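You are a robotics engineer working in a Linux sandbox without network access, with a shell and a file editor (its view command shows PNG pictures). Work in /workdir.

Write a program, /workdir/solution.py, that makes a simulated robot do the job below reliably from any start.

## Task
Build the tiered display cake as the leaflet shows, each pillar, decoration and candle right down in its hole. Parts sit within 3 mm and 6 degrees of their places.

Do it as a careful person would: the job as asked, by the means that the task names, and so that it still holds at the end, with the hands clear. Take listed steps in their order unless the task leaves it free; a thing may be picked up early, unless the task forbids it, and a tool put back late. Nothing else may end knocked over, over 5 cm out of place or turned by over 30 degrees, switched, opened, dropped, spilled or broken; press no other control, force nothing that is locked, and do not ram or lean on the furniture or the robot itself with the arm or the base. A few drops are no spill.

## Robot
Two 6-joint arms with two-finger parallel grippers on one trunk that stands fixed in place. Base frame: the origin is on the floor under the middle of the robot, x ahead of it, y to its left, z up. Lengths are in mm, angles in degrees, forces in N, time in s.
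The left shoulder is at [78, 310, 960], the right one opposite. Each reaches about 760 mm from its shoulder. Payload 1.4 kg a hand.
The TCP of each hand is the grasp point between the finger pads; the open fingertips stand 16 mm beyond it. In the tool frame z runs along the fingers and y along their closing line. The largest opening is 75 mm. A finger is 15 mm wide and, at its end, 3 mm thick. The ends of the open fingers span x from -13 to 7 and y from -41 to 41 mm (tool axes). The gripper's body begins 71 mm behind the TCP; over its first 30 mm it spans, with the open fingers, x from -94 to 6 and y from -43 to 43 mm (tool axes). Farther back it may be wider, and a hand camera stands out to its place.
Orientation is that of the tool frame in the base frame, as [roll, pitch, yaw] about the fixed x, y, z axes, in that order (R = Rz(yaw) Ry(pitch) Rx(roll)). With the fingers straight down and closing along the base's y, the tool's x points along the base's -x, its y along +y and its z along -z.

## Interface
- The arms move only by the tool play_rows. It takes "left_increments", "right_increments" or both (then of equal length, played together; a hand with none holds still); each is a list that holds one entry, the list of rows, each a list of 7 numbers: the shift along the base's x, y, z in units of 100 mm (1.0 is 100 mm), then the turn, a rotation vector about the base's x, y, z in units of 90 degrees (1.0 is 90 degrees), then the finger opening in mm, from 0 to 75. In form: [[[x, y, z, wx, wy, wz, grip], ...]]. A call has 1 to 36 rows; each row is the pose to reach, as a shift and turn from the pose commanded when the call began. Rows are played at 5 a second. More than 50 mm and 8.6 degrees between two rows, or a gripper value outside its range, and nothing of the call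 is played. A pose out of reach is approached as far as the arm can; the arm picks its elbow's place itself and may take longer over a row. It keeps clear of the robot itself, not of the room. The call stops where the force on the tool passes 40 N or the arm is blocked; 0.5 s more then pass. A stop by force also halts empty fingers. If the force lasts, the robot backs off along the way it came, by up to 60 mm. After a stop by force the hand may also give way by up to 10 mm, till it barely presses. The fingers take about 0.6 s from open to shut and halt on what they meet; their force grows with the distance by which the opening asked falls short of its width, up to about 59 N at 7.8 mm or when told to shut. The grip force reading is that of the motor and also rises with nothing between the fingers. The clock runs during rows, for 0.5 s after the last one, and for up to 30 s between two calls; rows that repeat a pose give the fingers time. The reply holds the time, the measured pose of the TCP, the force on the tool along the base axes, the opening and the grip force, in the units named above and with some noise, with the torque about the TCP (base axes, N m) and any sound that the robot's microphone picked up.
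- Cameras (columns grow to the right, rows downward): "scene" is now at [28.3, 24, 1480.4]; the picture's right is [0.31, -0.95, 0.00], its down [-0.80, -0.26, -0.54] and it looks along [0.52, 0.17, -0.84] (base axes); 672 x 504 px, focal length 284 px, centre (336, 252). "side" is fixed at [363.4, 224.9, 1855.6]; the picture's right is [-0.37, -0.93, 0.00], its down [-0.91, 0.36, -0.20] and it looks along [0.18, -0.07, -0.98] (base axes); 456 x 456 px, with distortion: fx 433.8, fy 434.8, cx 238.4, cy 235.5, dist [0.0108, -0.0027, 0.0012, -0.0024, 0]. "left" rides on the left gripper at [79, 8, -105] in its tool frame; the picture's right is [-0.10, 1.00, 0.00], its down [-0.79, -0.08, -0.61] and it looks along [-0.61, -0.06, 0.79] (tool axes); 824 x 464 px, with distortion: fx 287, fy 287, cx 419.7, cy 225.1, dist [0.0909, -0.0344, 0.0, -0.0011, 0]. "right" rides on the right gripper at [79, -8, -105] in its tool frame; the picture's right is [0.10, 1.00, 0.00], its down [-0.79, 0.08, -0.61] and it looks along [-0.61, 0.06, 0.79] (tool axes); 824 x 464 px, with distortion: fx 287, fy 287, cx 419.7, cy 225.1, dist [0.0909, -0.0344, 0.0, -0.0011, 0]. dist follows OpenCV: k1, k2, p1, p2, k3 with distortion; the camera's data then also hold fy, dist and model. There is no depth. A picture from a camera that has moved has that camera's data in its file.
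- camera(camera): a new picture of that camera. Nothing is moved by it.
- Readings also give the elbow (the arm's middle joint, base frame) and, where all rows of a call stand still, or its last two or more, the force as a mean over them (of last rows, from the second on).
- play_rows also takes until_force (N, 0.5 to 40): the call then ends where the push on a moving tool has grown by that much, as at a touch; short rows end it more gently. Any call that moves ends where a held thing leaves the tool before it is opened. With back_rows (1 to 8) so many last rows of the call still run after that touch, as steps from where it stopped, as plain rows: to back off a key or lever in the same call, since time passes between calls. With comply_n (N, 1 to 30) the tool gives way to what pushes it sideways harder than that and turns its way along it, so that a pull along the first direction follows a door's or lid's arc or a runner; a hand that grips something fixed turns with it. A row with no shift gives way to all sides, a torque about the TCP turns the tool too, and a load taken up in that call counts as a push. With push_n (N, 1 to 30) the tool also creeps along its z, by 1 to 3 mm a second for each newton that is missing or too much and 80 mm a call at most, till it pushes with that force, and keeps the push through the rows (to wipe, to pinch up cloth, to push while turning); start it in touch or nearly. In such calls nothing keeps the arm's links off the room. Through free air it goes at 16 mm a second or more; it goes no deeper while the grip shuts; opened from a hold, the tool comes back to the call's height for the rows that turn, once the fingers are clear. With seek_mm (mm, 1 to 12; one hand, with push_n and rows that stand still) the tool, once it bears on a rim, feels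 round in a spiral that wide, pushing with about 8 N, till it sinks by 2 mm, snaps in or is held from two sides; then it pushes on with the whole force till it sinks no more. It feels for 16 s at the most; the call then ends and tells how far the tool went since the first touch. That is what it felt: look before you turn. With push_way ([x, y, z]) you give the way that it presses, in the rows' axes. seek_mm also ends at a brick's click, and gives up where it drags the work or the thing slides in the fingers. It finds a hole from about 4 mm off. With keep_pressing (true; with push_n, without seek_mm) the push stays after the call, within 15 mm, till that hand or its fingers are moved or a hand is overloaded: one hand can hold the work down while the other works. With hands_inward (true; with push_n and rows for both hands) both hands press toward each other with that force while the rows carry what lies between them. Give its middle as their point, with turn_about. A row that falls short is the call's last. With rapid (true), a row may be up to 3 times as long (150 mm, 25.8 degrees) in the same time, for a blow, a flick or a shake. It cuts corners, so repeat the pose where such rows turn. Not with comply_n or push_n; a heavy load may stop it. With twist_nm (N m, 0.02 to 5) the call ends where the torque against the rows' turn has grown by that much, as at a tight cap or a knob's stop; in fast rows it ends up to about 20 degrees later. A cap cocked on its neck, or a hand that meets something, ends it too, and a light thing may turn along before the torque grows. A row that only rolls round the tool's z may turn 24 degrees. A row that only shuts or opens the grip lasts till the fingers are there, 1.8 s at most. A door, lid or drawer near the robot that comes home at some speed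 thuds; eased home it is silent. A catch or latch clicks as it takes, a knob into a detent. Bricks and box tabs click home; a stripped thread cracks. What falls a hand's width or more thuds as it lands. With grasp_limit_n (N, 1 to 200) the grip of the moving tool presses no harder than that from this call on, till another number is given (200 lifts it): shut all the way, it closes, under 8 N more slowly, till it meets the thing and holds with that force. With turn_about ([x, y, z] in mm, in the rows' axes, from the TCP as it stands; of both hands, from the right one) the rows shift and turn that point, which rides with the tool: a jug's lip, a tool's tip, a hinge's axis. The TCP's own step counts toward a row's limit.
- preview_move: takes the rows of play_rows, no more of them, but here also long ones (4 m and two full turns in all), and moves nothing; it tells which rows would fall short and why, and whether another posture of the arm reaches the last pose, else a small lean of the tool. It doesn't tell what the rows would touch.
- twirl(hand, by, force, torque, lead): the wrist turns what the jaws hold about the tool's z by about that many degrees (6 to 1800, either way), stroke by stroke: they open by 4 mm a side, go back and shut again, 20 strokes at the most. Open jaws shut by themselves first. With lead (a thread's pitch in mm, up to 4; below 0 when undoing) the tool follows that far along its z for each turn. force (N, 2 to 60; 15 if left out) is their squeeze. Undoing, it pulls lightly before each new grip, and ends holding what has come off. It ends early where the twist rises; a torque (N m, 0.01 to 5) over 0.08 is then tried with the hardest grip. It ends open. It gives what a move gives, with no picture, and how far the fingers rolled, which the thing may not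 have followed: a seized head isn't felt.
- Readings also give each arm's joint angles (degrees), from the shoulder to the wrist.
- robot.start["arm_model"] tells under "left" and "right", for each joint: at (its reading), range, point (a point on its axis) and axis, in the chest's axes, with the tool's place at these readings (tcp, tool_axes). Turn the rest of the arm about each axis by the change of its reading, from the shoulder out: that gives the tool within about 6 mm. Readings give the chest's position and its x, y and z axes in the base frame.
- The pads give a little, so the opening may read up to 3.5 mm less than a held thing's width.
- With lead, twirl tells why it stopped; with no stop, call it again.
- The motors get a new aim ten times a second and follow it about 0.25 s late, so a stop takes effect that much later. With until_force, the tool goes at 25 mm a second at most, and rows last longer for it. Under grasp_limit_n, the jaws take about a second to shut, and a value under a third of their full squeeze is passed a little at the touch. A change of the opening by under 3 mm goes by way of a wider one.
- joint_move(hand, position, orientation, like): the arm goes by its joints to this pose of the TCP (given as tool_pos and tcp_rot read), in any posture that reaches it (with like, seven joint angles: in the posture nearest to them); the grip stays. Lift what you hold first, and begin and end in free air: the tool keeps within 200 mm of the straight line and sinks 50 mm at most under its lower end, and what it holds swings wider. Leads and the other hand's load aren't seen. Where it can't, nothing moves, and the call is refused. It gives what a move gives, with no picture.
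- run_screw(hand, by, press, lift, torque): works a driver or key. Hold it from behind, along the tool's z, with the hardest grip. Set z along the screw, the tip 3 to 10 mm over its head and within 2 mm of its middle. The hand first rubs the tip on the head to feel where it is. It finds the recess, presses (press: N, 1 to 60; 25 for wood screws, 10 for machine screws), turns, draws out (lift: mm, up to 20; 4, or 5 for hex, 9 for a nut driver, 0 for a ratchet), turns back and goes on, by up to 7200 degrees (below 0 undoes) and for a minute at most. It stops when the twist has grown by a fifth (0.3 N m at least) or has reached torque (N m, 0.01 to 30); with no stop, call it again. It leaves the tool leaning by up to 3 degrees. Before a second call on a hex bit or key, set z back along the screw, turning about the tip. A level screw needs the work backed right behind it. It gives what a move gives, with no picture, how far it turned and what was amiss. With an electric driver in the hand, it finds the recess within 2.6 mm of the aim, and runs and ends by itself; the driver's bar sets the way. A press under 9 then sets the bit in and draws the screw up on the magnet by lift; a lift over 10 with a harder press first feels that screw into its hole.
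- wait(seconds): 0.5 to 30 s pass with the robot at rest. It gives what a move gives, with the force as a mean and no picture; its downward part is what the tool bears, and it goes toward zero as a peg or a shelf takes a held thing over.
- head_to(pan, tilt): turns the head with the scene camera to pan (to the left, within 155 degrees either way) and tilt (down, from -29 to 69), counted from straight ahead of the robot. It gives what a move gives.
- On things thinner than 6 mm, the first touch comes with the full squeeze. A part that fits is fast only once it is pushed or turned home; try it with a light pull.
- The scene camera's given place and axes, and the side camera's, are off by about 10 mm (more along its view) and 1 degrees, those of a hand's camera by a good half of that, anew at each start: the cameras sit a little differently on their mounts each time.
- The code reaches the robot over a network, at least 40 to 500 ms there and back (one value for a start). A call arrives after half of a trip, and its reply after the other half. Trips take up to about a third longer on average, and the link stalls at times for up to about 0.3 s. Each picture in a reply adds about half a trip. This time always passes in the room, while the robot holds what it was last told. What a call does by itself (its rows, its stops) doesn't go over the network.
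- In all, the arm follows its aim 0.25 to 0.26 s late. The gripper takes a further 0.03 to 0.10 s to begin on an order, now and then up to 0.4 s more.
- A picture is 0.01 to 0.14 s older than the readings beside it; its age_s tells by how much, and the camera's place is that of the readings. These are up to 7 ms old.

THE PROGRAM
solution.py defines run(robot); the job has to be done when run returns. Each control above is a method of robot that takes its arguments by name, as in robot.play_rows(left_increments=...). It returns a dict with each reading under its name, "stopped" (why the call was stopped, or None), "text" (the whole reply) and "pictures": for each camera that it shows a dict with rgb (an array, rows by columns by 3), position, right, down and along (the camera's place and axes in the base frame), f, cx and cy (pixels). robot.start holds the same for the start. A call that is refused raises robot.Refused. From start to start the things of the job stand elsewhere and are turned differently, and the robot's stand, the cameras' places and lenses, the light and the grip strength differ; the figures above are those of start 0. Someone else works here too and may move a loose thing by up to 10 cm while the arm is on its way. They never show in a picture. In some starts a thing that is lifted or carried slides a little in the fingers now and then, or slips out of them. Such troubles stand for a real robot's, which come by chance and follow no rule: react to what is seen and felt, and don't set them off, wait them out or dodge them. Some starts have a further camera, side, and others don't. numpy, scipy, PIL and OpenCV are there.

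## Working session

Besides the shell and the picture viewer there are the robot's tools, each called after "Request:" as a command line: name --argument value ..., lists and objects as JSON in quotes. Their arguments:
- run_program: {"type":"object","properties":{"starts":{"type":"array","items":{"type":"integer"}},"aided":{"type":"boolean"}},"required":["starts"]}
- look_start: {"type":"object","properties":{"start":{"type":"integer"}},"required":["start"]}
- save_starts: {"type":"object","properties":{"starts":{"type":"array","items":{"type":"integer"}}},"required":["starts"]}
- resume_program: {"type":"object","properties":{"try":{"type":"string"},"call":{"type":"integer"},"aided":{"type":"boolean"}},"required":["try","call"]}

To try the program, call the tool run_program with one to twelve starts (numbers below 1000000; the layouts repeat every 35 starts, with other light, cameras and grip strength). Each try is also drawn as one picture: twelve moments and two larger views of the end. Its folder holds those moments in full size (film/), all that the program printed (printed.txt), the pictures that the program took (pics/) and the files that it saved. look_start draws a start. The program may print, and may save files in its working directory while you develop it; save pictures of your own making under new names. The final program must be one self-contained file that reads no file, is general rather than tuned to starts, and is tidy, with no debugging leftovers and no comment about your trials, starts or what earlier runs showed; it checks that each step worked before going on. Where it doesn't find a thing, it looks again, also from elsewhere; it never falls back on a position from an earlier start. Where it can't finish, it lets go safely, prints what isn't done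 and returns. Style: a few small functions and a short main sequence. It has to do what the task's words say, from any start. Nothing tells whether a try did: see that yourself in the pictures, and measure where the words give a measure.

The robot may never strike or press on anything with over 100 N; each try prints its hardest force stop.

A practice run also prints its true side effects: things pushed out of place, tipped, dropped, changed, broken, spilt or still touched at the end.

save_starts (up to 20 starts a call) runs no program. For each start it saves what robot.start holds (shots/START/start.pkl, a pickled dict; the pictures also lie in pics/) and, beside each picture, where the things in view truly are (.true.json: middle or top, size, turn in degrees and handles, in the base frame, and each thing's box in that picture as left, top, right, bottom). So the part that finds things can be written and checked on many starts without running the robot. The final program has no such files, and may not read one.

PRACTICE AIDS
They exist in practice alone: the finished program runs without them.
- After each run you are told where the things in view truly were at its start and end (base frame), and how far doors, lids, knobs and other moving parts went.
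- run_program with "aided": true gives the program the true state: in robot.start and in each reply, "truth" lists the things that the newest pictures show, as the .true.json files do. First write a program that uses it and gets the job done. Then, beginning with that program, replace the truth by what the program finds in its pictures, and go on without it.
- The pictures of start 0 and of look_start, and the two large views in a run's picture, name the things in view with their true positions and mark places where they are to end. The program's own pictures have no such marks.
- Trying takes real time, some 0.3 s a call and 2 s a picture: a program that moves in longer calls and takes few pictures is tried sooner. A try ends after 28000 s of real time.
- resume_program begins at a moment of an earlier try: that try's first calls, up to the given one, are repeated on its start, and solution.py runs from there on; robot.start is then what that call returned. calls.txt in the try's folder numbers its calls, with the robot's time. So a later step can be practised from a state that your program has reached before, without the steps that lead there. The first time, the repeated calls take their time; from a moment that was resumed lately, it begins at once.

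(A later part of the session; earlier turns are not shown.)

```bash
cd /workdir; cat src/f_arm.py src/g_world.py
```

```text
# ---------------------------------------------------------------- the arms

FRICTION = np.array([0.25, 0.9, 0.7, 0.55, 0.48, 0.37])     # how far each joint trails its command
SHAKE = FRICTION * (1, 1, -1, 1, 1, 1)                      # frees every joint but hardly moves the tool
STIFFNESS = np.array([80, 80, 80, 10, 10, 10])              # N m for each radian that it trails
MOST_ROWS = 36


class Trouble(Exception):
    """A step did not work."""


class Lost(Trouble):
    """A thing is not where it was."""

    def __init__(self, thing):
        super().__init__(f'the {thing.kind.name} is not where it was')
        self.thing = thing


def plain_numbers(values):
    return np.asarray(values, float).tolist()


def straight_path(start, goal, pace=25.0, turn=4.5):
    step = step_between(start, goal)
    count = int(max(1, np.ceil(length(step[:3]) / pace), np.ceil(length(step[3:]) / turn)))
    return [nudged(start, step * (k + 1) / count) for k in range(count)]


class Arm:
    """One arm. Its frame is the tool's true pose: the reading, corrected by what its camera has seen."""

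    def __init__(self, robot, side):
        self.robot, self.side, self.children = robot, side, []
        self.base = np.array([60.0, 300.0 if side == 'left' else -300.0, 960.0])
        self.read(robot.start)
        self.command, self.opening = self.reading, 75.0
        self.offset, self.twist = np.zeros(3), np.eye(4)
        self.camera = inverse(self.reading) @ camera_pose(robot.start['pictures'][side])

    def read(self, reply):
        self.reading = pose(reply[f'{self.side}_tool_pos'])
        self.reading[:3, :3] = Rotation.from_euler('xyz', reply[f'{self.side}_tcp_rot'], degrees=True).as_matrix()
        self.gap = reply[f'{self.side}_finger_gap']

    @property
    def frame(self):
        return shifted(self.reading @ self.twist, self.offset)

    def lineage(self):
        return [self]

    def correct(self, frame):
        self.offset = origin(frame) - origin(self.reading)
        self.twist[:3, :3] = self.reading[:3, :3].T @ frame[:3, :3]

    def solve(self, goal):
        return arm_joints(self.base, shifted(goal, -self.offset) @ self.twist.T)

    def joints(self, goal):
        return np.clip(self.solve(goal)[0], LOWEST, HIGHEST)

    def reaches(self, goal, slack=8):
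        return self.solve(goal)[1] > slack

    def frame_at(self, joints):
        return shifted(arm_tool(self.base, joints) @ self.twist, self.offset)

    def play(self, postures, **options):
        """Commands these joint angles in turn; tells whether all of them were played."""
        commands = [self.command]
        for joints in postures:
            commands += straight_path(commands[-1], arm_tool(self.base, np.clip(joints, LOWEST - 2, HIGHEST + 2)), 48, 8.4)
        for first in range(1, len(commands), MOST_ROWS):
            part = commands[first:first + MOST_ROWS]
            rows = [plain_numbers([*step_between(self.command, goal) / np.repeat([100, 90], 3), self.opening])
                    for goal in part]
            reply = self.robot.play_rows(**{f'{self.side}_increments': [rows]}, **options)
            self.read(reply)
            self.reply = reply
            if reply['stopped'] or 'short by' in reply['text']:
                self.command = self.reading
                return False
            self.command = part[-1]
        return True

    def give(self, joints, force):
        """How far the joints yield when the fingertips exert this force."""
        tips = np.array([apply(arm_tool(self.base, joints + turn), TIP) for turn in np.vstack([np.zeros(6), np.eye(6)])])
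        return np.degrees(np.degrees((tips[1:] - tips[0]) @ force / 1000) / STIFFNESS)

    def lead(self, joints, force=np.zeros(3)):
        """How far the joints' command has to be ahead of them, to bear the load and to exert this force."""
        force = force + UP * sum(thing.kind.weight for thing in self.children)
        return self.give(joints, force) if force.any() else np.zeros(6)

    def follow(self, path, force=np.zeros(3)):
        """Takes the tool through these poses, leading each joint by its friction and by its give."""
        last, postures = self.joints(self.frame), []
        drag = np.clip(arm_joints(self.base, self.command)[0] - last - self.lead(last), -FRICTION, FRICTION)
        for goal in path:
            joints = self.joints(goal)
            drag = np.where(abs(joints - last) > 0.03, np.sign(joints - last) * FRICTION, drag)
            postures.append(joints + drag + self.lead(joints, force))
            last = joints
        return self.play(postures + postures[-1:])

    def move(self, goal, pace=25.0):
        return self.follow(straight_path(self.frame, goal, pace))

    def settle(self, goal, within=0.9, tries=3):
        """Brings the tool exactly to a pose nearby, with a fading shake that lets the joints slip."""
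        count = 28 if within < 1.5 else 10
        swings = np.r_[np.linspace(2.1, 0.2, count) * (-1) ** np.arange(count), 0, 0]
        joints = self.joints(goal)
        for _ in range(tries):
            self.play(joints + self.lead(joints) + np.outer(swings, SHAKE))
            miss = step_between(self.frame_at(joints), self.frame)
            size = length(miss[:3])
            self.command = nudged(self.command, miss * min(np.clip(size / 4, 0.35, 0.9), 12 / (size + 0.1)))
            LOG('   settle', miss)
            if length(miss[:3] * (1, 1, 0.4)) < within:
                break

    def drift(self, point):
        """How far a point of the tool strays sideways for each millimetre of a dip."""
        out = (point - self.base) * (1, 1, 0)
        return unit(out) * (point[2] - self.base[2]) / (length(out) - SHOULDER_OFFSET)

    def dip(self, depth):
        """Lowers the tool by the shoulder alone, so that no other joint slips."""
        joints = arm_joints(self.base, self.command)[0]
        angle = np.degrees(depth / length((origin(self.frame) - self.base)[:2])) + FRICTION[1]
        self.play([joints + (0, turn, 0, 0, 0, 0) for turn in np.r_[np.linspace(0.5, angle, 6), angle]])

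    def grip(self, opening, **options):
        self.opening = float(np.clip(opening, 0, 75))
        self.play([arm_joints(self.base, self.command)[0]] * 3, **options)

    def picture(self):
        return self.robot.camera(camera=self.side)['pictures'][self.side]

    def look(self):
        return Shot(self.picture(), self.frame @ self.camera)

    def clouds(self, frames, gap=None):
        """Points on the arm, the hand and what it holds, for each of these tool poses."""
        held = [apply(thing.local, circle(12) * (radius + depth, radius + width, 0) + z * UP)
                for thing in self.children for depth, width, radius, *heights in thing.kind.solids for z in heights]
        hand = np.vstack([hand_points(self.gap if gap is None else gap, self.side), *held])
        skin = 38 * np.vstack([circle(6), -UP])
        links = [(link_points(self.base, self.joints(frame))[:, None] + skin).reshape(-1, 3) for frame in frames]
        return np.concatenate([clouds(frames, hand), links], 1)

    def solids(self, frame=None):
        """The arm, as something for the other one to keep away from."""
        frame = self.frame if frame is None else frame
        links = [(pose(-point), discs((45, -45, 45))) for point in link_points(self.base, self.joints(frame))]
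        return links + [(inverse(frame), [(0, 30, 25, -60, 20)]),
                        (inverse(frame @ pose((-40, 0, 0))), [(20, 5, 45, -200, -40)]),
                        (inverse(frame @ pose((55, 0, 0))), [(25, 0, 28, -140, -85)])]


# ---------------------------------------------------------------- the scene

GOOD_SHARE, FAIR_SHARE = 0.5, 0.35


class World:
    """The two arms and all that is known to stand on the table."""

    def __init__(self, robot):
        self.robot = robot
        self.left, self.right = self.arms = Arm(robot, 'left'), Arm(robot, 'right')
        self.things = []

    def other(self, arm):
        return self.right if arm is self.left else self.left

    def standing(self, but=()):
        """All things that no hand holds."""
        return [member for thing in self.things if not thing.parent for member in thing.family() if member not in but]

    def screens(self, seen):
        """All that may hide these things."""
        hands = [entry for arm in self.arms for entry in moved(hand_solids(arm.gap), arm.frame)]
        held = [thing for arm in self.arms for thing in arm.children if thing not in seen]
        return hands + model_of(held + self.standing(but=seen))


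def own_model(thing):
    return model_of(thing.family(), thing.frame)


def find_on_table(world, shot, thing, centres, yaws=(0,)):
    """Searches the squares round these centres; tells whether the thing is there."""
    frames = [upright((x, y, TABLE_TOP + thing.kind.stand), yaw) for x, y in centres for yaw in yaws]
    found = search(shot, own_model(thing), frames, spread((8, 8, 2), 0.5, 8), world.screens(thing.family()))
    if thing.kind.period == 90:
        found = fit_turn(shot, own_model(thing), found.frame, spread(3, 1, 4), world.screens(thing.family()), 45)
    LOG('find', thing.kind.name, origin(found.frame), yaw_of(found.frame), found.share, found.count)
    if found.share < GOOD_SHARE:
        return False
    thing.put(upright((*origin(found.frame)[:2], TABLE_TOP + thing.kind.stand), yaw_of(found.frame)), None)
    return True


def agree(world, arm, shot, thing, slip, turn, leading=True):
    """Brings the thing, the arm and the arm's picture into agreement; tells whether they do agree.

    The thing stands level at a known height, which corrects the arm. Where it is on
    the table is taken from a leading arm, while a helping arm is itself corrected.
    """
    guess, model, screens = thing.frame, own_model(thing), world.screens(thing.family())
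    free = spread((slip + 3, slip + 3, 0), 0, turn + 1) * leading
    doubt = free + carried(spread((0.1, 0.1, 4), 1.5, 0.05) if leading else spread(6, 1.5, 2), arm.frame, guess)
    found = fit(shot, model, guess, doubt, screens, search=15 + slip)
    if turn > 3 and thing.kind.period == 90:
        found = fit_turn(shot, model, found.frame, doubt, screens, min(45, 2 * turn))
    LOG('  sight', arm.side, thing.kind.name, step_between(guess, found.frame), 'share %.2f' % found.share, found.count)
    if found.share < 0.6: SEEN(shot, moved(model, found.frame), screens, thing.kind.name, found.frame)
    if found.share < (GOOD_SHARE if slip > 5 else FAIR_SHARE) or found.count < 50:
        return False
    step = free @ np.linalg.solve(doubt, step_between(guess, found.frame))
    thing.put(nudged(guess, step), None)
    shot.frame = thing.frame @ inverse(found.frame) @ shot.frame
    arm.correct(shot.frame @ inverse(arm.camera))
    return True


def find_nearby(world, shot, thing):
    centres = origin(thing.frame)[:2] + box_corners((-80, 80), (-80, 80), [0])[:, :2]
    turns = range(-40, 41, 10) if thing.kind.period == 360 else (0,)
    return find_on_table(world, shot, thing, centres, np.add(turns, yaw_of(thing.frame)))


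def sight(world, arm, thing, slip=3.0, turn=1.0):
    """A picture that agrees with a thing on the table."""
    shot = arm.look()
    if not agree(world, arm, shot, thing, slip, turn):
        raise Lost(thing)
    return shot


def find_again(world, arm, thing):
    """Looks for a thing round where it was, from several sides if need be."""
    last_seen = thing.frame
    for side in (0, 35, -35):
        travel(world, arm, lookout(arm, origin(last_seen), side))
        shot = arm.look()
        if agree(world, arm, shot, thing, 15, 10) or find_nearby(world, shot, thing) and agree(world, arm, shot, thing, 8, 45):
            return
        thing.put(last_seen, None)
    raise Trouble(f'the {thing.kind.name} was not found again')


def adjust(world, shots, things, doubts, reaches=(5, 3.5, 2.5, 2)):
    """Corrects arms and things all at once, each within its doubt, till the things fit all the arms' pictures.

    Tells for each thing which points of its visible outline lie on edges.
    """
    prior = block_diag(*map(np.linalg.inv, doubts.values()))
    gone = np.zeros(len(prior))
    for reach in reaches:
        evidence, rows = {}, []
        for (arm, shot), thing in product(shots.items(), things):
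            shot.frame, members = arm.frame @ arm.camera, thing.family(but=things)
            seen = evidence[arm, thing] = Evidence(shot, model_of(members), world.screens(members), reach)
            signs = [(body in thing.lineage()) - (body is arm) for body in doubts]
            rows.append(np.hstack([sign * seen.jacobian(body.frame) for sign, body in zip(signs, doubts)]))
        step = robust_step(evidence.values(), np.vstack(rows), prior, -gone, reach)
        gone += step
        for body, nudge in zip(doubts, step.reshape(-1, 6)):
            body.correct(nudged(body.frame, nudge))
    matches = {thing: np.concatenate([evidence[arm, thing].matches() for arm in shots]) for thing in things}
    for body, nudge in zip(doubts, gone.reshape(-1, 6)): LOG('    moved', getattr(body, 'side', None) or body.kind.name, nudge)
    LOG('  adjust', *['%s/%s %.2f(%d)' % (a.side[0], t.kind.name, e.matches().sum() / max(1, len(e.points)), len(e.points)) for (a, t), e in evidence.items()])
    for shot in shots.values(): SEEN(shot, model_of([m for t in things for m in t.family(but=things)]), world.screens([m for t in things for m in t.family()]), things[-1].kind.name, things[-1].frame)
    return matches


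def refuted(matches, share=FAIR_SHARE):
    return len(matches) >= 15 and matches.mean() < share


def lookout(arm, place, side):
    """A pose from which the hand's camera sees a place from above and afar."""
    heading = bearing(place - arm.base) + side
    return via(arm, tool_pose(apply(upright((*place[:2], TABLE_TOP), heading), (-190, 0, 290)), heading, 25), 0, 0)


# ---------------------------------------------------------------- travelling

def pulled_in(arm, frame, by):
    return shifted(frame, -by * unit((origin(frame) - arm.base) * (1, 1, 0)))


def via(arm, frame, height, back):
    """A pose within reach, above this one and drawn back toward the shoulder."""
    frame = pulled_in(arm, shifted(frame, UP * max(0, height - frame[2, 3])), back)
    for _ in range(30):
        if arm.joints(frame)[2] > 14:
            break
        frame = pulled_in(arm, frame, 5)
    return arm.frame_at(arm.joints(frame))


def joint_path(arm, start, goal):
    first, last = arm.joints(start), arm.joints(goal)
    count = len(straight_path(start, goal)) + 1
    return [arm.frame_at(joints) for joints in np.linspace(first, last, count + 1)[1:]]


def travel(world, arm, goal, margin=18.0):
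    """Takes the hand to a pose on the lowest way that is clear."""
    solids, start = solids_of(world.standing()) + world.other(arm).solids(), arm.frame
    ends = clearance(arm.clouds([start, goal]), solids)
    best, low = None, min(start[2, 3], goal[2, 3])
    for rise, back in sorted(product(range(0, 330, 30), (0, 60, 130)), key=sum):
        first, second = via(arm, start, low + rise, back), via(arm, goal, low + rise, back)
        path = straight_path(start, first) + joint_path(arm, first, second) + straight_path(second, goal)
        path = [arm.frame_at(arm.joints(frame)) for frame in path]
        away = np.array([[length(origin(frame) - origin(end)) for end in (start, goal)] for frame in path])
        spare = (clearance(arm.clouds(path), solids) - np.minimum((ends - 3 + away / 12).min(1), margin)).min()
        if best is None or spare > best[0]:
            best = spare, path
        if spare >= 0:
            break
    LOG('  travel', arm.side, origin(goal), 'rise', rise, back, 'spare %.1f' % best[0], ends, len(best[1]))
    if best[0] < -10 or not arm.follow(best[1]):
        raise Trouble(f'the {arm.side} hand found no free way')


def resting_pose(arm):
    sign = np.sign(arm.base[1])
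    return tool_pose(arm.base + (170, sign * 230, 90), sign * 50, 25)


def rest(world, arm):
    if length(origin(arm.frame) - origin(resting_pose(arm))) > 40:
        travel(world, arm, resting_pose(arm))
    arm.correct(arm.reading)


def calibrate(arm):
    """Finds the hand's camera on its mount, with the fingers against the bare wall."""
    stated, best = arm.camera, 0.0
    for lean, height in ((70, 140), (85, 200), (45, 100)):
        arm.move(tool_pose(arm.base + (430, np.sign(arm.base[1]) * 120, height), 0, lean))
        camera, share = camera_on_tool(arm.picture(), stated, 75)
        LOG('calib', arm.side, share, step_between(stated, camera))
        if share > best:
            arm.camera, best = camera, share
        if best > 0.85:
            return


def table_edge(shot, cake):
    """How far ahead of the robot the table begins, in front of the cake."""
    ahead, across = cake[0] - np.arange(130.0, 340), cake[1] + np.arange(-250.0, 200, 5)
    colours = shot.colours(shot.project(box_corners(ahead, across, [TABLE_TOP])).reshape(len(ahead), -1, 2))
    return ahead[2 + abs(colours[4:] - colours[:-4]).sum(-1).clip(0, 30).mean(1).argmax()]


def survey(world, things):
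    """Finds the things with the head's camera, from several sides if need be."""
    table = list(product((440, 600, 760), range(-320, 700, 160)))
    for pan, tilt in ((15, 52), (35, 48), (-8, 50), (15, 40)):
        world.robot.head_to(pan=pan, tilt=tilt)
        picture = world.robot.camera(camera='scene')['pictures']['scene']
        shot = Shot(picture, camera_pose(picture))
        for thing in things:
            yaws = range(-30, 31, 10) if thing.kind.period == 360 else (0,)
            if thing not in world.things and find_on_table(world, shot, thing, table, yaws):
                world.things.append(thing)
        if all(thing in world.things for thing in things):
            return shot
    raise Trouble('not found: ' + ', '.join(thing.kind.name for thing in things if thing not in world.things))
```

```bash
cd /workdir; cat src/h_plan.py src/i_pick.py src/j_place.py
```

```text
# ---------------------------------------------------------------- choosing a grasp

LEANS = np.arange(10, 76, 5)
HEADINGS = np.arange(0, 360, 7.5)
HOVER = 5.0         # how far a peg's tip stands over its hole while it is lined up


@dataclass
class Plan:
    arm: Arm
    part: Thing
    grasp: np.ndarray       # the tool in the part's frame
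    parent: Thing
    seat: np.ndarray        # the part in its new parent's frame
    room: float
    score: float


def grasp_on(kind, heading, lean):
    return tool_pose(kind.grip * UP, heading, lean) @ pose(-np.array(kind.pinch))


def wide_open(kind):
    return min(75, kind.width + 20)


def just_open(kind):
    return min(75, kind.width + 7)


def room_table(world, arm, part, frame, gap, lifts):
    """The hand's clearance, and how easy its posture is, for each lean and heading on a part at this pose."""
    solids = solids_of(world.standing(but=part.family()))
    room, ease = np.full((2, len(LEANS), len(HEADINGS)), -99.0)
    for row, lean in enumerate(LEANS):
        tools = [frame @ grasp_on(part.kind, heading, lean) for heading in HEADINGS]
        fine = [column for column, tool in enumerate(tools)
                if arm.reaches(shifted(tool, lifts[-1] * UP)) and arm.reaches(tool)]
        if fine:
            room[row, fine] = np.min([clearance(arm.clouds([shifted(tools[column], lift * UP) for column in fine], gap), solids)
                                      for lift in lifts], 0)
            for column in fine:
                joints, slack = arm.solve(tools[column])
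                ease[row, column] = min(slack, 30) / 20 - abs(joints[4]) / 50 - abs(lean - 42) / 25
    return room, ease


def allowed_turns(part, parent):
    """Which headings on the part go with which headings on its place."""
    if not part.kind.period:
        return np.ones((len(HEADINGS),) * 2, bool)
    pairs = (HEADINGS[:, None] - HEADINGS) % max(part.kind.period, 180) == 0
    return pairs & (abs(wrapped(HEADINGS, 180)) < 16)[:, None] if part.kind is HEART else pairs


def best_plan(world, arms, parts, parent, place):
    """The arm, part and grasp with the most room, both at the part and at its place."""
    kind, plans = parts[0].kind, []
    for arm in arms:
        lifts = (min(8, kind.peg / 2), kind.peg + HOVER + 3)
        there, ease_there = room_table(world, arm, parts[0], parent.frame @ pose(place), just_open(kind), lifts)
        for part in parts:
            here, ease_here = room_table(world, arm, part, part.frame, wide_open(kind), (4, part.sunk + 8))
            room = np.where(allowed_turns(part, parent), np.minimum(here[:, :, None], there[:, None, :]), -99)
            score = (3 * room.clip(max=6) + room.clip(max=14)
                     + (here.clip(max=14)[:, :, None] + there.clip(max=14)[:, None, :]) / 4
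                     + ease_here[:, :, None] + ease_there[:, None, :])
            lean, first, second = np.unravel_index(score.argmax(), score.shape)
            plans.append(Plan(arm, part, grasp_on(kind, HEADINGS[first], LEANS[lean]), parent,
                              upright(place, HEADINGS[second] - HEADINGS[first]), room[lean, first, second], score.max()))
            plans[-1].note = (LEANS[lean], wrapped(HEADINGS[first]), wrapped(HEADINGS[second]), here[lean, first], there[lean, second])
    return max(plans, key=lambda plan: plan.score)


def working_place(world, cake):
    """Where the cake is within easy reach, wholly on the table and clear of the racks."""
    x = max(world.table_edge + 125, 475)
    places = [np.array([x, y, cake.frame[2, 3]]) for y in cake.frame[1, 3] + np.arange(-120, 121, 10)]
    rim, others = circle(36) * 118 - 60 * UP, solids_of(world.standing(but=cake.family()))

    def worth(place):
        way = [pose(spot) for spot in np.linspace(origin(cake.frame), place, 6)[1:]]
        room = clearance(clouds(way, rim), others, 50, floor=0)
        return min(room.min(), 15) * 5 + room[-1] - abs(place[1] - 190) / 8
    return max(places, key=worth)



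# ---------------------------------------------------------------- picking up

ARM_DOUBT = spread(2, 0.7, 0.7)


def in_its_place(part):
    return spread(0.6, 0.2 if part.kind.stand else 1.5, 0.7)


def in_the_hand(arm, part, slide=1.0):
    """How a held part may have slid and swung between the pads."""
    axes = np.kron(np.eye(2), arm.frame[:3, :3])
    doubt = np.diag(np.array([2 * slide, 0.5, 2 * slide, 0.8, 3 * slide, 0.8]) ** 2)
    return carried(axes @ doubt @ axes.T, arm.frame @ pose(part.kind.pinch), part.frame)


def locate(world, arm, part, slip, turn):
    """Sights what a part stands in, and then the part itself."""
    shot = sight(world, arm, part.root, slip, turn)
    if part.parent:
        if refuted(adjust(world, {arm: shot}, [part.root, part], {arm: ARM_DOUBT, part: in_its_place(part)})[part]):
            raise Lost(part)


def find_in_hand(world, arm, shot, part):
    """Finds a held part anew, in case it has slid between the fingers."""
    screens = world.screens([part])
    fits = [fit(shot, part.kind.model, part.frame, in_the_hand(arm, part, slide), screens, search)
            for slide, search in ((1, 0), (3, 30))]
    found = max(fits, key=lambda each: each.share - 0.1 * (each is not fits[0]))
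    LOG('  in hand', step_between(part.frame, found.frame), [(round(float(f.share), 2), f.count) for f in fits])
    if found.share > FAIR_SHARE and found.count > 25:
        part.correct(found.frame)


def holds(arm, kind):
    return -5 < arm.gap - kind.width < 4


def check_hold(arm, part):
    if arm.gap < min(3.0, part.kind.width / 2):
        raise Lost(part)


def grasp(world, arm, part, hold):
    """Closes the hand on a part, with the tool at this pose in the part's frame."""
    kind = part.kind
    above = kind.top - kind.grip + 22
    arm.grip(wide_open(kind))
    travel(world, arm, shifted(part.frame @ hold, (above + 15) * UP))
    locate(world, arm, part, 12, 6)
    arm.follow(straight_path(arm.frame, shifted(part.frame @ hold, above * UP), 8)
               + straight_path(shifted(part.frame @ hold, above * UP), shifted(part.frame @ hold, 4 * UP), 10))
    locate(world, arm, part, 3, 1)
    arm.settle(part.frame @ hold, within=1.2)
    LOG(' grasp miss', step_between(part.frame @ hold, arm.frame))
    before = arm.frame
    arm.grip(0, grasp_limit_n=kind.squeeze)
    LOG(' gripped', kind.name, arm.gap, step_between(before, arm.frame), arm.reply[arm.side + '_finger_force'])
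    if not holds(arm, kind):
        let_go(world, arm, kind, above)
        raise Trouble(f'the fingers missed the {kind.name}')


def let_go(world, arm, kind, rise):
    arm.grip(just_open(kind))
    arm.move(via(arm, arm.frame, arm.frame[2, 3] + rise, 0), pace=8)


def pick(world, plan):
    arm, part = plan.arm, plan.part
    grasp(world, arm, part, plan.grasp)
    rise = part.sunk + 15
    part.put(part.frame, arm)
    part.local = shifted(part.local, (0, -apply(part.local, part.kind.grip * UP)[1], 0))
    top = shifted(arm.frame, rise * UP)
    arm.move(top, pace=6)
    LOG(' lifted', arm.gap, step_between(top, arm.frame), np.array(arm.reply[arm.side + '_contact_force']))
    check_hold(arm, part)
    find_in_hand(world, arm, arm.look(), part)


# ---------------------------------------------------------------- putting in place

def seat_of(plan, lift=0.0):
    return shifted(plan.parent.frame @ plan.seat, lift * UP)


def tool_for(plan, lift):
    """The tool's pose with the held part this far over its seat."""
    return seat_of(plan, lift) @ inverse(plan.part.local)


def tip_offset(plan):
    """Where the part's lower end is, counted from where it belongs."""
    tip = plan.part.kind.bottom * UP
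    return apply(plan.part.frame, tip) - apply(seat_of(plan), tip)


def side_view(world, plan):
    """A pose from which the other hand's camera sees the part over its place, across the first one's view."""
    arm, helper, kind = plan.arm, world.other(plan.arm), plan.part.kind
    tool, hovering = tool_for(plan, kind.peg + HOVER), seat_of(plan, kind.peg + HOVER)
    target = apply(hovering, kind.bottom * UP)
    frames = []
    for turn, down, far, skew in product(range(-45, 46, 15), (10, 22, 35), (220, 280, 350, 430), (-25, 0, 25)):
        heading = bearing(target - helper.base) + turn
        frame = tool_pose(apply(upright(target, heading) @ pose(turn=(0, down, 0)), (-far, 0, 0)), heading + skew, 72 - down)
        frame = frame @ pose(-origin(helper.camera))
        if helper.reaches(frame, 15):
            frames.append(frame)
    if not frames:
        return None
    solids = solids_of(world.standing()) + arm.solids(tool) + arm.solids(shifted(tool, 60 * UP)) + [(inverse(hovering), kind.solids)]
    room = clearance(helper.clouds(frames), solids, 40)
    marks = apply(hovering, [(x, y, z) for x, y, _ in 5 * circle(4) for z in np.linspace(kind.bottom, kind.top, 5)])
    screens, best = moved(hand_solids(arm.gap), tool) + model_of(world.standing()), (0, None)
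    for frame in (frame for frame, spare in zip(frames, room) if spare > 30):
        eye = origin(frame @ helper.camera)
        across = np.cross(unit(target - eye), unit(target - origin(tool @ arm.camera)))
        worth = length(across) * np.mean(~hidden(eye, marks, screens)) ** 2 / (length(target - eye) + 200)
        best = max(best, (worth, frame), key=lambda entry: entry[0])
    LOG(' side view', len(frames), best[0] * 500)
    return best[1]


def align(world, plan, shots):
    """Roughly aligns the arms, which have just come here, with the cake."""
    arm, part, root = plan.arm, plan.part, plan.parent.root
    find_in_hand(world, arm, shots[arm], part)
    agreed = [each for each, shot in shots.items() if agree(world, each, shot, root, 12, 5, leading=each is arm)]
    if not agreed:
        raise Lost(root)
    if arm not in agreed:
        doubt = carried(spread(8, 2, 3), arm.frame, part.frame)
        found = fit(shots[agreed[0]], part.kind.model, part.frame, doubt, world.screens([part]), search=25)
        LOG('  held by helper', step_between(part.frame, found.frame), found.share, found.count)
        arm.correct(found.frame @ inverse(part.local))


def watch(world, plan, eyes, afresh=False):
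    """Measures the held part and its place with these arms' cameras; tells how far its lower end is off."""
    arm, part, parent, root = plan.arm, plan.part, plan.parent, plan.parent.root
    check_hold(arm, part)
    shots = {each: each.look() for each in eyes}
    for rough in (afresh, True):
        if rough:
            align(world, plan, shots)
        doubts = {each: ARM_DOUBT for each in eyes} | {part: in_the_hand(arm, part)}
        if parent is not root:
            doubts[parent] = in_its_place(parent)
        matches = adjust(world, shots, [*dict.fromkeys([root, parent, part])], doubts)
        if not refuted(matches[part], GOOD_SHARE) and not refuted(np.r_[matches[root], matches[parent]], GOOD_SHARE):
            break
        LOG('POOR')
    if refuted(matches[part], 0.25):
        raise Trouble(f'the {part.kind.name} is not to be seen in the hand')
    LOG(' tip', tip_offset(plan), 'tilt', step_between(seat_of(plan), part.frame)[3:])
    return tip_offset(plan)


def line_up(world, plan, eyes):
    """Brings the part's lower end right over its hole."""
    arm, kind = plan.arm, plan.part.kind
    aim = (kind.peg + HOVER) * UP - arm.drift(apply(seat_of(plan), kind.bottom * UP)) * HOVER
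    for _ in range(5):
        arm.settle(shifted(tool_for(plan, 0), aim))
        miss = length((watch(world, plan, eyes) - aim) * (1, 1, 0.3))
        if miss < 1.2:
            return
    if miss > 3:
        raise Trouble(f'the {kind.name} could not be brought over its place')


def lowest_lift(world, plan):
    """How far over its seat the part is when the opening fingers are about to touch something."""
    lifts = np.arange(0.0, plan.part.kind.peg - 3)
    frames = [tool_for(plan, lift) for lift in lifts]
    cloud = clouds(frames, hand_points(just_open(plan.part.kind), plan.arm.side))
    clear = clearance(cloud, solids_of(world.standing())) > 1
    return lifts[clear.argmax()] if clear.any() else lifts[-1]


def insert(world, plan, eyes):
    """Lowers the part into its hole; tells whether it went in."""
    arm, peg = plan.arm, plan.part.kind.peg
    line_up(world, plan, eyes)
    arm.dip(HOVER + 10)
    off = watch(world, plan, eyes)
    if off[2] < peg - 3 and length(off[:2]) < 4:
        lift = lowest_lift(world, plan)
        arm.move(tool_for(plan, lift), pace=5)
        arm.settle(tool_for(plan, lift), within=2, tries=1)
        off = watch(world, plan, eyes)
        if off[2] < min(lift + 4, peg - 3) and length(off[:2]) < 4:
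            return True
    arm.move(tool_for(plan, peg + HOVER + 3), pace=6)
    return False


def check_seat(world, plan, eyes):
    """Tells whether the part that was let go sits right down in its place."""
    part = plan.part
    doubts = {each: ARM_DOUBT for each in eyes} | {part: spread((1, 1, 3), 1.0 if part.kind.stand else 2.5, 2)}
    matches = adjust(world, {each: each.look() for each in eyes}, [part.root, part], doubts, (8, 5, 3.5, 2.5, 2))
    off = step_between(seat_of(plan), part.frame)
    LOG('SEATED', part.kind.name, matches[part].mean() if len(matches[part]) else -1, len(matches[part]), off)
    part.correct(seat_of(plan))


def place(world, plan):
    arm, part, helper = plan.arm, plan.part, world.other(plan.arm)
    kind = part.kind
    travel(world, arm, via(arm, tool_for(plan, kind.peg + 25), 0, 0))
    view, eyes = side_view(world, plan), [arm]
    if view is not None:
        travel(world, helper, view)
        eyes.append(helper)
    watch(world, plan, eyes, afresh=True)
    arm.move(tool_for(plan, kind.peg + HOVER + 5), pace=8)
    if not any(insert(world, plan, eyes) for _ in range(4)):
        raise Trouble(f'the {kind.name} did not go into its place')
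    part.put(seat_of(plan), plan.parent)
    let_go(world, arm, kind, kind.top - kind.grip + 22)
    check_seat(world, plan, eyes)


def empty_places(world, parent, kind):
    """The parent's places that still lack a part of this kind, the farthest first."""
    taken = [origin(child.local)[:2] for child in parent.children if child.kind is kind]
    empty = [spot for spot in parent.kind.places[kind] if all(length(at - spot[:2]) > 15 for at in taken)]
    return sorted(empty, key=lambda spot: -length(apply(parent.frame, spot) - world.left.base))


def back_off(world, arm):
    """Lifts a hand out of whatever it is close to."""
    if clearance(arm.clouds([arm.frame]), solids_of(world.standing()))[0] < 25:
        arm.move(via(arm, arm.frame, arm.frame[2, 3] + 50, 0), pace=8)


def recover(world, plan, trouble):
    arm = plan.arm
    LOG('TROUBLE', trouble)
    CHECK(world, 'trouble')
    if isinstance(trouble, Lost) and trouble.thing.parent is arm:
        raise trouble
    back_off(world, arm)
    rest(world, world.other(arm))
    if isinstance(trouble, Lost):
        find_again(world, arm, trouble.thing.root)


def install(world, parent, kind, spot):
    """Takes a part of this kind to a place on the parent, trying again after a mishap."""
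    plan = None
    for _ in range(5):
        try:
            if not plan or plan.part.parent is not plan.arm:
                parts = [thing for thing in world.standing() if thing.kind is kind and thing.root is not parent.root]
                plan = best_plan(world, world.arms, parts, parent, spot)
                LOG('PLAN', kind.name, plan.arm.side, np.array(plan.note), origin(plan.part.frame))
                if plan.room < -3:
                    break
                rest(world, world.other(plan.arm))
                pick(world, plan)
            return place(world, plan)
        except Trouble as trouble:
            recover(world, plan, trouble)
    raise Trouble(f'a {kind.name} could not be put in its place')


def fill(world, parent, kind):
    for spot in empty_places(world, parent, kind):
        install(world, parent, kind, spot)
        CHECK(world, kind.name)
```

```bash
cd /workdir; cat src/k_shift.py src/z_main.py w/dev.py w/sum.sh w/log.sh w/show.py w/build.sh w/resume.sh w/ed.py w/lib.py; ls runs | tail -12; ls w
```

```text
# ---------------------------------------------------------------- shifting the cake

SLIDING = 3.0       # N


def draw_near(world, cake):
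    """Draws the large tier within easy reach, by the bell in its middle."""
    arm, bell = world.left, cake.children[0]
    goal = working_place(world, cake)
    hold = inverse(bell.frame) @ pose(origin(bell.frame)) @ grasp_on(BELL, bearing(goal - arm.base), 40)
    rest(world, world.right)
    grasp(world, arm, bell, hold)
    for _ in range(3):
        way = (goal - origin(cake.frame)) * (1, 1, 0)
        if length(way) < 8:
            break
        start, path = arm.frame, straight_path(arm.frame, shifted(arm.frame, way), 6)
        arm.follow(path, SLIDING * unit(way) - UP)
        arm.move(arm.frame)
        cake.put(shifted(cake.frame, (origin(arm.frame) - origin(start)) * (1, 1, 0)), None)
        sight(world, arm, cake, 8, 4)
        LOG('DRAWN', origin(cake.frame), yaw_of(cake.frame), 'goal', goal)
    let_go(world, arm, BELL, 46)


def pushing_pose(cake, heading):
    """Both open fingertips touch the large tier's side."""
    return tool_pose(apply(upright(origin(cake.frame), heading), (-90, 0, -20)), heading, 58) @ pose((4.7, 0, -16))


def push_home(world, cake):
    """Pushes the finished cake back to where it stood."""
    arm = world.left
    rest(world, world.right)
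    arm.grip(75)
    for _ in range(4):
        way = (origin(world.home) - origin(cake.frame)) * (1, 1, 0)
        if length(way) < 15:
            return
        heading = np.clip(bearing(way), -45, 45)
        ahead = upright((0, 0, 0), heading)[:3, 0]
        stroke = min(way @ ahead, 90)
        if stroke < 10:
            return
        travel(world, arm, shifted(pushing_pose(cake, heading), -35 * ahead))
        sight(world, arm, cake, 12, 5)
        start = pushing_pose(cake, heading)
        arm.move(shifted(start, -6 * ahead), pace=10)
        arm.follow(straight_path(arm.frame, shifted(start, stroke * ahead), 5), SLIDING * ahead)
        cake.correct(shifted(cake.frame, (origin(arm.frame) - origin(start)) @ ahead * ahead))
        arm.move(shifted(arm.frame, -35 * ahead), pace=10)
        sight(world, arm, cake, 12, 10)
        LOG('PUSHED', origin(cake.frame), yaw_of(cake.frame), 'home', origin(world.home), yaw_of(world.home))


def prepare(world):
    for arm in world.arms:
        calibrate(arm)
        arm.follow(joint_path(arm, arm.frame, resting_pose(arm)))
    things = [Thing(LARGE_TIER), Thing(PINK_TIER), Thing(SMALL_TIER), full_rack(HIGH_RACK), full_rack(LOW_RACK)]
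    world.table_edge = table_edge(survey(world, things), origin(things[0].frame))
    world.things = things
    travel(world, world.left, lookout(world.left, origin(things[0].frame), 0))
    sight(world, world.left, things[0], 15, 40)
    world.home = things[0].frame


def run(robot):
    world = START(robot)
    if not world.things:
        prepare(world)
        CHECK(world, 'prepared')
    cake, pink, small = world.things[:3]
    if empty_places(world, cake, BELL):
        fill(world, cake, BELL)
        draw_near(world, cake)
        CHECK(world, 'drawn')
    fill(world, cake, PILLAR)
    fill(world, cake, ROSE)
    fill(world, cake, PINK_TIER)
    fill(world, pink, SMALL_TIER)
    fill(world, pink, HOLDER)
    for holder in [child for child in pink.children if child.kind is HOLDER]:
        fill(world, holder, CANDLE)
    fill(world, small, HEART)
    push_home(world, cake)
    for arm in world.arms:
        rest(world, arm)
    CHECK(world, 'END')

import pickle, time, base64, os, traceback
_T0=time.time(); _C=[0]; _CLK=[0]
def LOG(*a):
    with np.printoptions(suppress=True,precision=1,linewidth=200,floatmode='fixed'): print(*[('%.2f'%x if isinstance(x,float) else x) for x in a],file=open('log.txt','a'))
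_N=[0]
def SEEN(shot,model,screens,name,at):
    _N[0]+=1; pix=visible_outline(shot,model,screens)[1]
    pickle.dump(dict(name=name,rgb=cv2.imencode('.jpg',shot.rgb.astype(np.uint8)[...,::-1],[1,97])[1],frame=shot.frame,focal=shot.focal,centre=shot.centre,dist=shot.dist,pix=pix,frames=[at]),open('seen%04d.pkl'%_N[0],'wb')); LOG('      #%d'%_N[0])
class _Counted:
    def __init__(s,r): s.r=r; s.start=r.start; s.Refused=r.Refused
    def __getattr__(s,n):
        def f(**k):
            _C[0]+=1; out=getattr(s.r,n)(**k); _CLK[0]=out.get('time_s',_CLK[0])
            if out.get('stopped'): LOG('STOPPED',_C[0],out['stopped'])
            if n=='play_rows' and 'short by' in out['text']: LOG('SHORT',_C[0],[l for l in out['text'].splitlines() if 'short by' in l])
            for l in out['text'].splitlines():
                if n!='preview_move' and any(w in l.lower() for w in ('sound','heard','thud','click')): LOG('SOUND',_C[0],l)
            if 0 and 'sound' in out and out['sound']: LOG('SOUND',_C[0],out['sound'])
            return out
        return f
_KINDS=lambda:{k.name:k for k in globals().values() if isinstance(k,Kind)}
def CHECK(world,name):
    every=[]
    for t in world.things+[c for a in world.arms for c in a.children]:
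        every+=[m for m in t.family() if m not in every]
    ix=lambda p: None if p is None else p.side if isinstance(p,Arm) else every.index(p)
    st=dict(call=_C[0],things=[(t.kind.name,t.local,ix(t.parent)) for t in every],roots=[every.index(t) for t in world.things],
        arms=[{k:v for k,v in vars(a).items() if k not in('robot','children','root','reply')} for a in world.arms],
        rest={k:v for k,v in vars(world).items() if k not in('robot','left','right','arms','things')})
    pickle.dump(st,open('state%04d.pkl'%_C[0],'wb')); LOG('CHECK',name,'call',_C[0],'sim',_CLK[0],'real %.0f cpu %.0f'%(time.time()-_T0,time.process_time()))
RESUME=None
def START(robot):
    if not RESUME: return World(_Counted(robot))
    st=pickle.loads(base64.b64decode(RESUME)); W=World.__new__(World); W.robot=_Counted(robot); _C[0]=st['call']; W.arms=[]
    for d in st['arms']:
        a=Arm.__new__(Arm); vars(a).update(d,robot=W.robot,children=[]); W.arms.append(a)
    W.left,W.right=W.arms=tuple(W.arms); K=_KINDS(); every=[Thing(K[n]) for n,_,_ in st['things']]
    for t,(n,l,p) in zip(every,st['things']):
        t.local=l; t.parent=None if p is None else getattr(W,p) if isinstance(p,str) else every[p]
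        if t.parent: t.parent.children.append(t)
    W.things=[every[i] for i in st['roots']]; vars(W).update(st['rest']); return W
#!/bin/bash
# sum.sh RUNPREFIX : notable events per start
for d in /workdir/runs/$1*; do b=$(basename $d); echo "== $b: $(grep -c SEATED $d/log.txt) seated; $(grep CHECK $d/log.txt | tail -1)"; /workdir/w/log.sh $b | awk '/^PLAN/{p=$2 $3; n++} /TROUBLE|STOP|SHORT|SOUND|PUSHED|DRAWN|NOTE/{print " " n " " p ": " $0}' | cut -c1-170 | head -${2:-14}; done
#!/bin/bash
# log.sh RUN : log with picture numbers joined to their lines
d=$(ls -d /workdir/runs/$1 2>/dev/null || ls -d /workdir/runs/$1* | tail -1); awk '/^      #/{printf " %s",$1; next}{printf "%s%s",(NR>1?"\n":""),$0}END{print ""}' $d/log.txt | sed 's/  */ /g; s/\[ /[/g'
"""show.py run scale n1 n2 ... ; n suffixed with f = full frame, p = no overlay"""
from lib import *
r,sc=sys.argv[1],float(sys.argv[2]); ims=[]
for a in sys.argv[3:]:
    n=int(a.rstrip('fpw')); s=seen(r,n); full='f' in a or not len(s.pix); box=[0,0,*s.size] if full else None
    if not full:
        p=s.size-1-s.pix; m=45 if 'w' in a else 15; box=[*np.maximum(p.min(0)-m,0).astype(int),*np.minimum(p.max(0)+m,s.size).astype(int)]
    k=0.6 if full else min(sc,620/(box[2]-box[0]),520/(box[3]-box[1]))
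    ims.append(draw(s,[] if 'p' in a else [s.pix[::2]],box,k,label=f'{n} {s.name}'))
sheet(ims,width=1500)
#!/bin/bash
# build.sh [extra file]: solution = sources + dev helpers + extra
cd /workdir; cat src/[a-y]_*.py w/dev.py ${1:-src/z_main.py} > solution.py; python3 -m pyflakes solution.py 2>/dev/null | head; python3 -c "import ast;ast.parse(open('/workdir/solution.py').read())"
#!/bin/bash
# resume.sh RUN CALL [extra]: build with that state
cd /workdir; w/build.sh $3; python3 - "$1" "$2" <<'PY'
import sys,glob,base64
f=sorted(glob.glob('/workdir/runs/%s*'%sys.argv[1]))[-1]+'/state%04d.pkl'%int(sys.argv[2])
s=open('/workdir/solution.py').read().replace('RESUME=None','RESUME=%r'%base64.b64encode(open(f,'rb').read())); open('/workdir/solution.py','w').write(s)
PY
def sub(f,a,b,n=1):
    f='/workdir/src/'+f; s=open(f).read(); assert s.count(a)>=1,(f,a); open(f,'w').write(s.replace(a,b) if n==0 else s.replace(a,b,n))
def between(f,a,b,new):
    f='/workdir/src/'+f; s=open(f).read(); i=s.index(a); j=s.index(b,i) if b else len(s); open(f,'w').write(s[:i]+new+s[j:])
import glob,json,pickle,sys,os,time
_src=''.join(open(f).read() for f in sorted(glob.glob('/workdir/src/[a-y]_*.py')))
exec(compile(_src,'src','exec'),globals())
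from scipy.optimize import least_squares
np.set_printoptions(suppress=True,linewidth=200,precision=2)
def load(path):
    c=json.load(open(path[:-4]+'.json')); c['rgb']=cv2.imread(path)[...,::-1].copy()
    for k in ('position','right','down','along'): c[k]=np.array(c[k],float)
    return c
def draw(shot,pts,box=None,sc=3,cols=((0,255,0),(255,0,255),(0,255,255),(255,255,0)),rot=True,label=None):
    """pts: list of pixel arrays; box in upright coordinates"""
    im=np.clip(shot.rgb,0,255).astype(np.uint8)[...,::-1]
    if rot: im=im[::-1,::-1]; pts=[shot.size-1-p for p in pts]
    if box is None:
        a=np.vstack(pts); box=[*np.maximum(a.min(0)-15,0).astype(int),*np.minimum(a.max(0)+15,shot.size).astype(int)]
    im=cv2.resize(np.ascontiguousarray(im[box[1]:box[3],box[0]:box[2]]),None,fx=sc,fy=sc,interpolation=cv2.INTER_CUBIC)
    for k,p in enumerate(pts):
        for u in (p-box[:2]+.5)*sc-.5: cv2.circle(im,tuple(int(v) for v in np.round(u*8)),8 if sc>=2 else 5,cols[k%len(cols)],-1,cv2.LINE_AA,3)
    if label: cv2.putText(im,str(label),(3,14),0,0.5,(0,255,255),1)
    return im
def sheet(ims,out='/workdir/w/a.png',width=1800):
    rows=[[]]; w=0
    for i in ims:
        i=i[:,:width]
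        if w+i.shape[1]>width: rows.append([]); w=0
        rows[-1].append(i); w+=i.shape[1]
    R=[]
    for r in rows:
        h=max(i.shape[0] for i in r); x=np.hstack([np.pad(i,((0,h-i.shape[0]),(0,0),(0,0))) for i in r]); R.append(x)
    W=max(x.shape[1] for x in R)
    cv2.imwrite(out,np.vstack([np.pad(x,((0,0),(0,W-x.shape[1]),(0,0))) for x in R]))
def tool_of(rep,side):
    T=pose(rep[side+'_tool_pos']); T[:3,:3]=Rotation.from_euler('xyz',rep[side+'_tcp_rot'],degrees=True).as_matrix(); return T
EYES=pickle.load(open('/workdir/w/eyes.pkl','rb'))
def hshot(e,start,side=None):
    side=side or e.get('side','left'); T=tool_of(e['rep'],side); s=Shot(e['pic'],T@EYES[start,side]); s.tool=T; s.gap=e['rep'][side+'_finger_gap']; s.hand=moved(hand_solids(s.gap),T); return s
def fshot(path,start,gap=75):
    """from a saved picture file"""
    p=load(path); side='left' if 'left' in os.path.basename(path) else 'right'
    st=pickle.load(open(f'/workdir/shots/{start}/start.pkl','rb')); C=inverse(tool_of(st,side))@camera_pose(st['pictures'][side])
    T=camera_pose(p)@inverse(C); s=Shot(p,T@EYES[start,side]); s.tool=T; s.gap=gap; s.hand=moved(hand_solids(gap),T); return s
def truth(start):
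    return json.load(open(f'/workdir/shots/{start}/pics/000_scene.true.json'))
from scipy.spatial import cKDTree
def side_view(shot,F,z0,z1,rr,sc=7,gain=1.0):
    e=apply(inverse(F),shot.eye); u=unit(np.array([-e[1],e[0],0]))
    zs=np.arange(z1,z0,-1/sc); rs=np.arange(-rr,rr,1/sc)
    pts=zs[:,None,None]*UP+rs[None,:,None]*u
    pix=shot.project(apply(F,pts.reshape(-1,3))).reshape(len(zs),len(rs),2).astype(np.float32)
    im=np.clip(cv2.remap(shot.rgb,pix,None,cv2.INTER_CUBIC)*gain,0,255).astype(np.uint8)[...,::-1].copy(); o=im.copy()
    for z in range(int(np.ceil(z0/5))*5,int(z1),5):
        y=int(round((z1-z)*sc)); cv2.line(o,(0,y),(im.shape[1],y),(255,255,0),1)
    for r in range(-int(rr/5)*5,int(rr)+1,5):
        x=int(round((r+rr)*sc)); cv2.line(o,(x,0),(x,im.shape[0]),(255,255,0) if r else (0,255,255),1)
    im=cv2.addWeighted(im,.75,o,.25,0)
    for z in range(int(np.ceil(z0/10))*10,int(z1),10): cv2.putText(im,str(z),(0,int((z1-z)*sc)),0,.4,(0,255,255),1)
    cv2.putText(im,'el %d'%np.degrees(np.arctan2(e[2]-(z0+z1)/2,np.hypot(*e[:2]))),(25,12),0,.4,(0,255,255),1)
    return im
def refine(build,x0,sig,shots,frames,doubt=spread(3,1,1),reaches=(4,3,2,2,2),names=None):
    """joint fit of shape parameters and poses"""
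    x=np.array(x0,float); n=len(x); G=list(frames); frames=list(frames); sig=np.broadcast_to(sig,n).astype(float); m=len(shots)
    for reach in reaches:
        N=n+6*m; H=np.zeros((N,N)); g=np.zeros(N); H[:n,:n]=np.diag(1/sig**2); g[:n]=(x0-x)/sig**2; res=[]
        M=build(x); MP=[build(x+0.08*np.eye(n)[k]) for k in range(n)]
        for i,(sh,F) in enumerate(zip(shots,frames)):
            scr=getattr(sh,'hand',())
            pts,pix,nor,col=visible_outline(sh,moved(M,F),scr); off,st=find_edges(sh,pix,nor,col,reach)
            J=np.zeros((len(pts),N)); J[:,n+6*i:n+6*i+6]=np.einsum('nik,ni->nk',pixel_jacobian(sh,pts,pix,F),nor)
            for k in range(n):
                _,p2,n2,_=visible_outline(sh,moved(MP[k],F),scr); d,j=cKDTree(np.c_[p2,n2*3]).query(np.c_[pix,nor*3])
                J[:,k]=np.where(d<3,np.clip(((p2[j]-pix)*unit(nor+n2[j])).sum(1)/0.08,-6,6),0)
            w=np.clip((st-3)/12,0,1)/(1+(off/(reach/3))**2)**2; res.append(off[st>6])
            H+=J.T@(J*w[:,None]); g+=J.T@(w*off); s=slice(n+6*i,n+6*i+6); D=np.linalg.inv(doubt); H[s,s]+=D; g[s]+=D@step_between(F,G[i])
        d=np.linalg.solve(H,g); x=x+d[:n]; frames=[nudged(F,d[n+6*i:n+6*i+6]) for i,F in enumerate(frames)]
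    sd=np.sqrt(np.diag(np.linalg.inv(H)))[:n]
    print('median res %.2f'%np.median(abs(np.concatenate(res))),' '.join(f'{names[k] if names else k}={x[k]:.1f}({sd[k]:.1f})' for k in range(n)))
    return x,frames
def kept(run):
    out={}
    for e in pickle.load(open(glob.glob(f'/workdir/runs/{run}*')[0]+'/shots.pkl','rb')):
        s=Shot(e['pic'],e['tool']@e['camera']); s.tool=e['tool']; s.gap=e['gap']; s.hand=moved(hand_solids(s.gap),s.tool); s.side=e['side']; out[e['name']]=s
    return out
def LOG(*a): print(*a)
def SEEN(*a): pass
def CHECK(*a): pass
def rundir(r): return sorted(glob.glob(f'/workdir/runs/{r}*'))[-1]
def seen(r,n):
    e=pickle.load(open(rundir(r)+'/seen%04d.pkl'%n,'rb')); rgb=cv2.imdecode(e['rgb'],1)[...,::-1]
    s=Shot(dict(rgb=rgb,f=e['focal'][0],fy=e['focal'][1],cx=e['centre'][0],cy=e['centre'][1],dist=e['dist']),e['frame']); s.pix=e['pix']; s.name=e['name']; s.frames=e['frames']; return s
019_start4
020_start0
020_start4
021_start0
022_start0
023_start0
024_start1
024_start10
024_start2
024_start5
024_start7
024_start8
a.png
aik.py
b.png
base.py
build.sh
c.png
crop.py
dev.py
ed.py
edge.pkl
edge.py
err.pkl
eyes.pkl
f1.txt
f2.txt
feas.py
feas2.py
feas3.py
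fing.pkl
fingers.py
geo.py
kin.py
kp.py
lay.pkl
lay.py
lib.py
log.sh
m.py
mont.py
old_turn.py
rackposes.pkl
rackposes2.pkl
reach.py
resume.sh
scene.pkl
scene.py
show.py
side0.png
side1.png
side2.png
study.py
sum.sh
t.py
t2.py
tierposes.pkl
tile.py
x.py
x_turn.py
```

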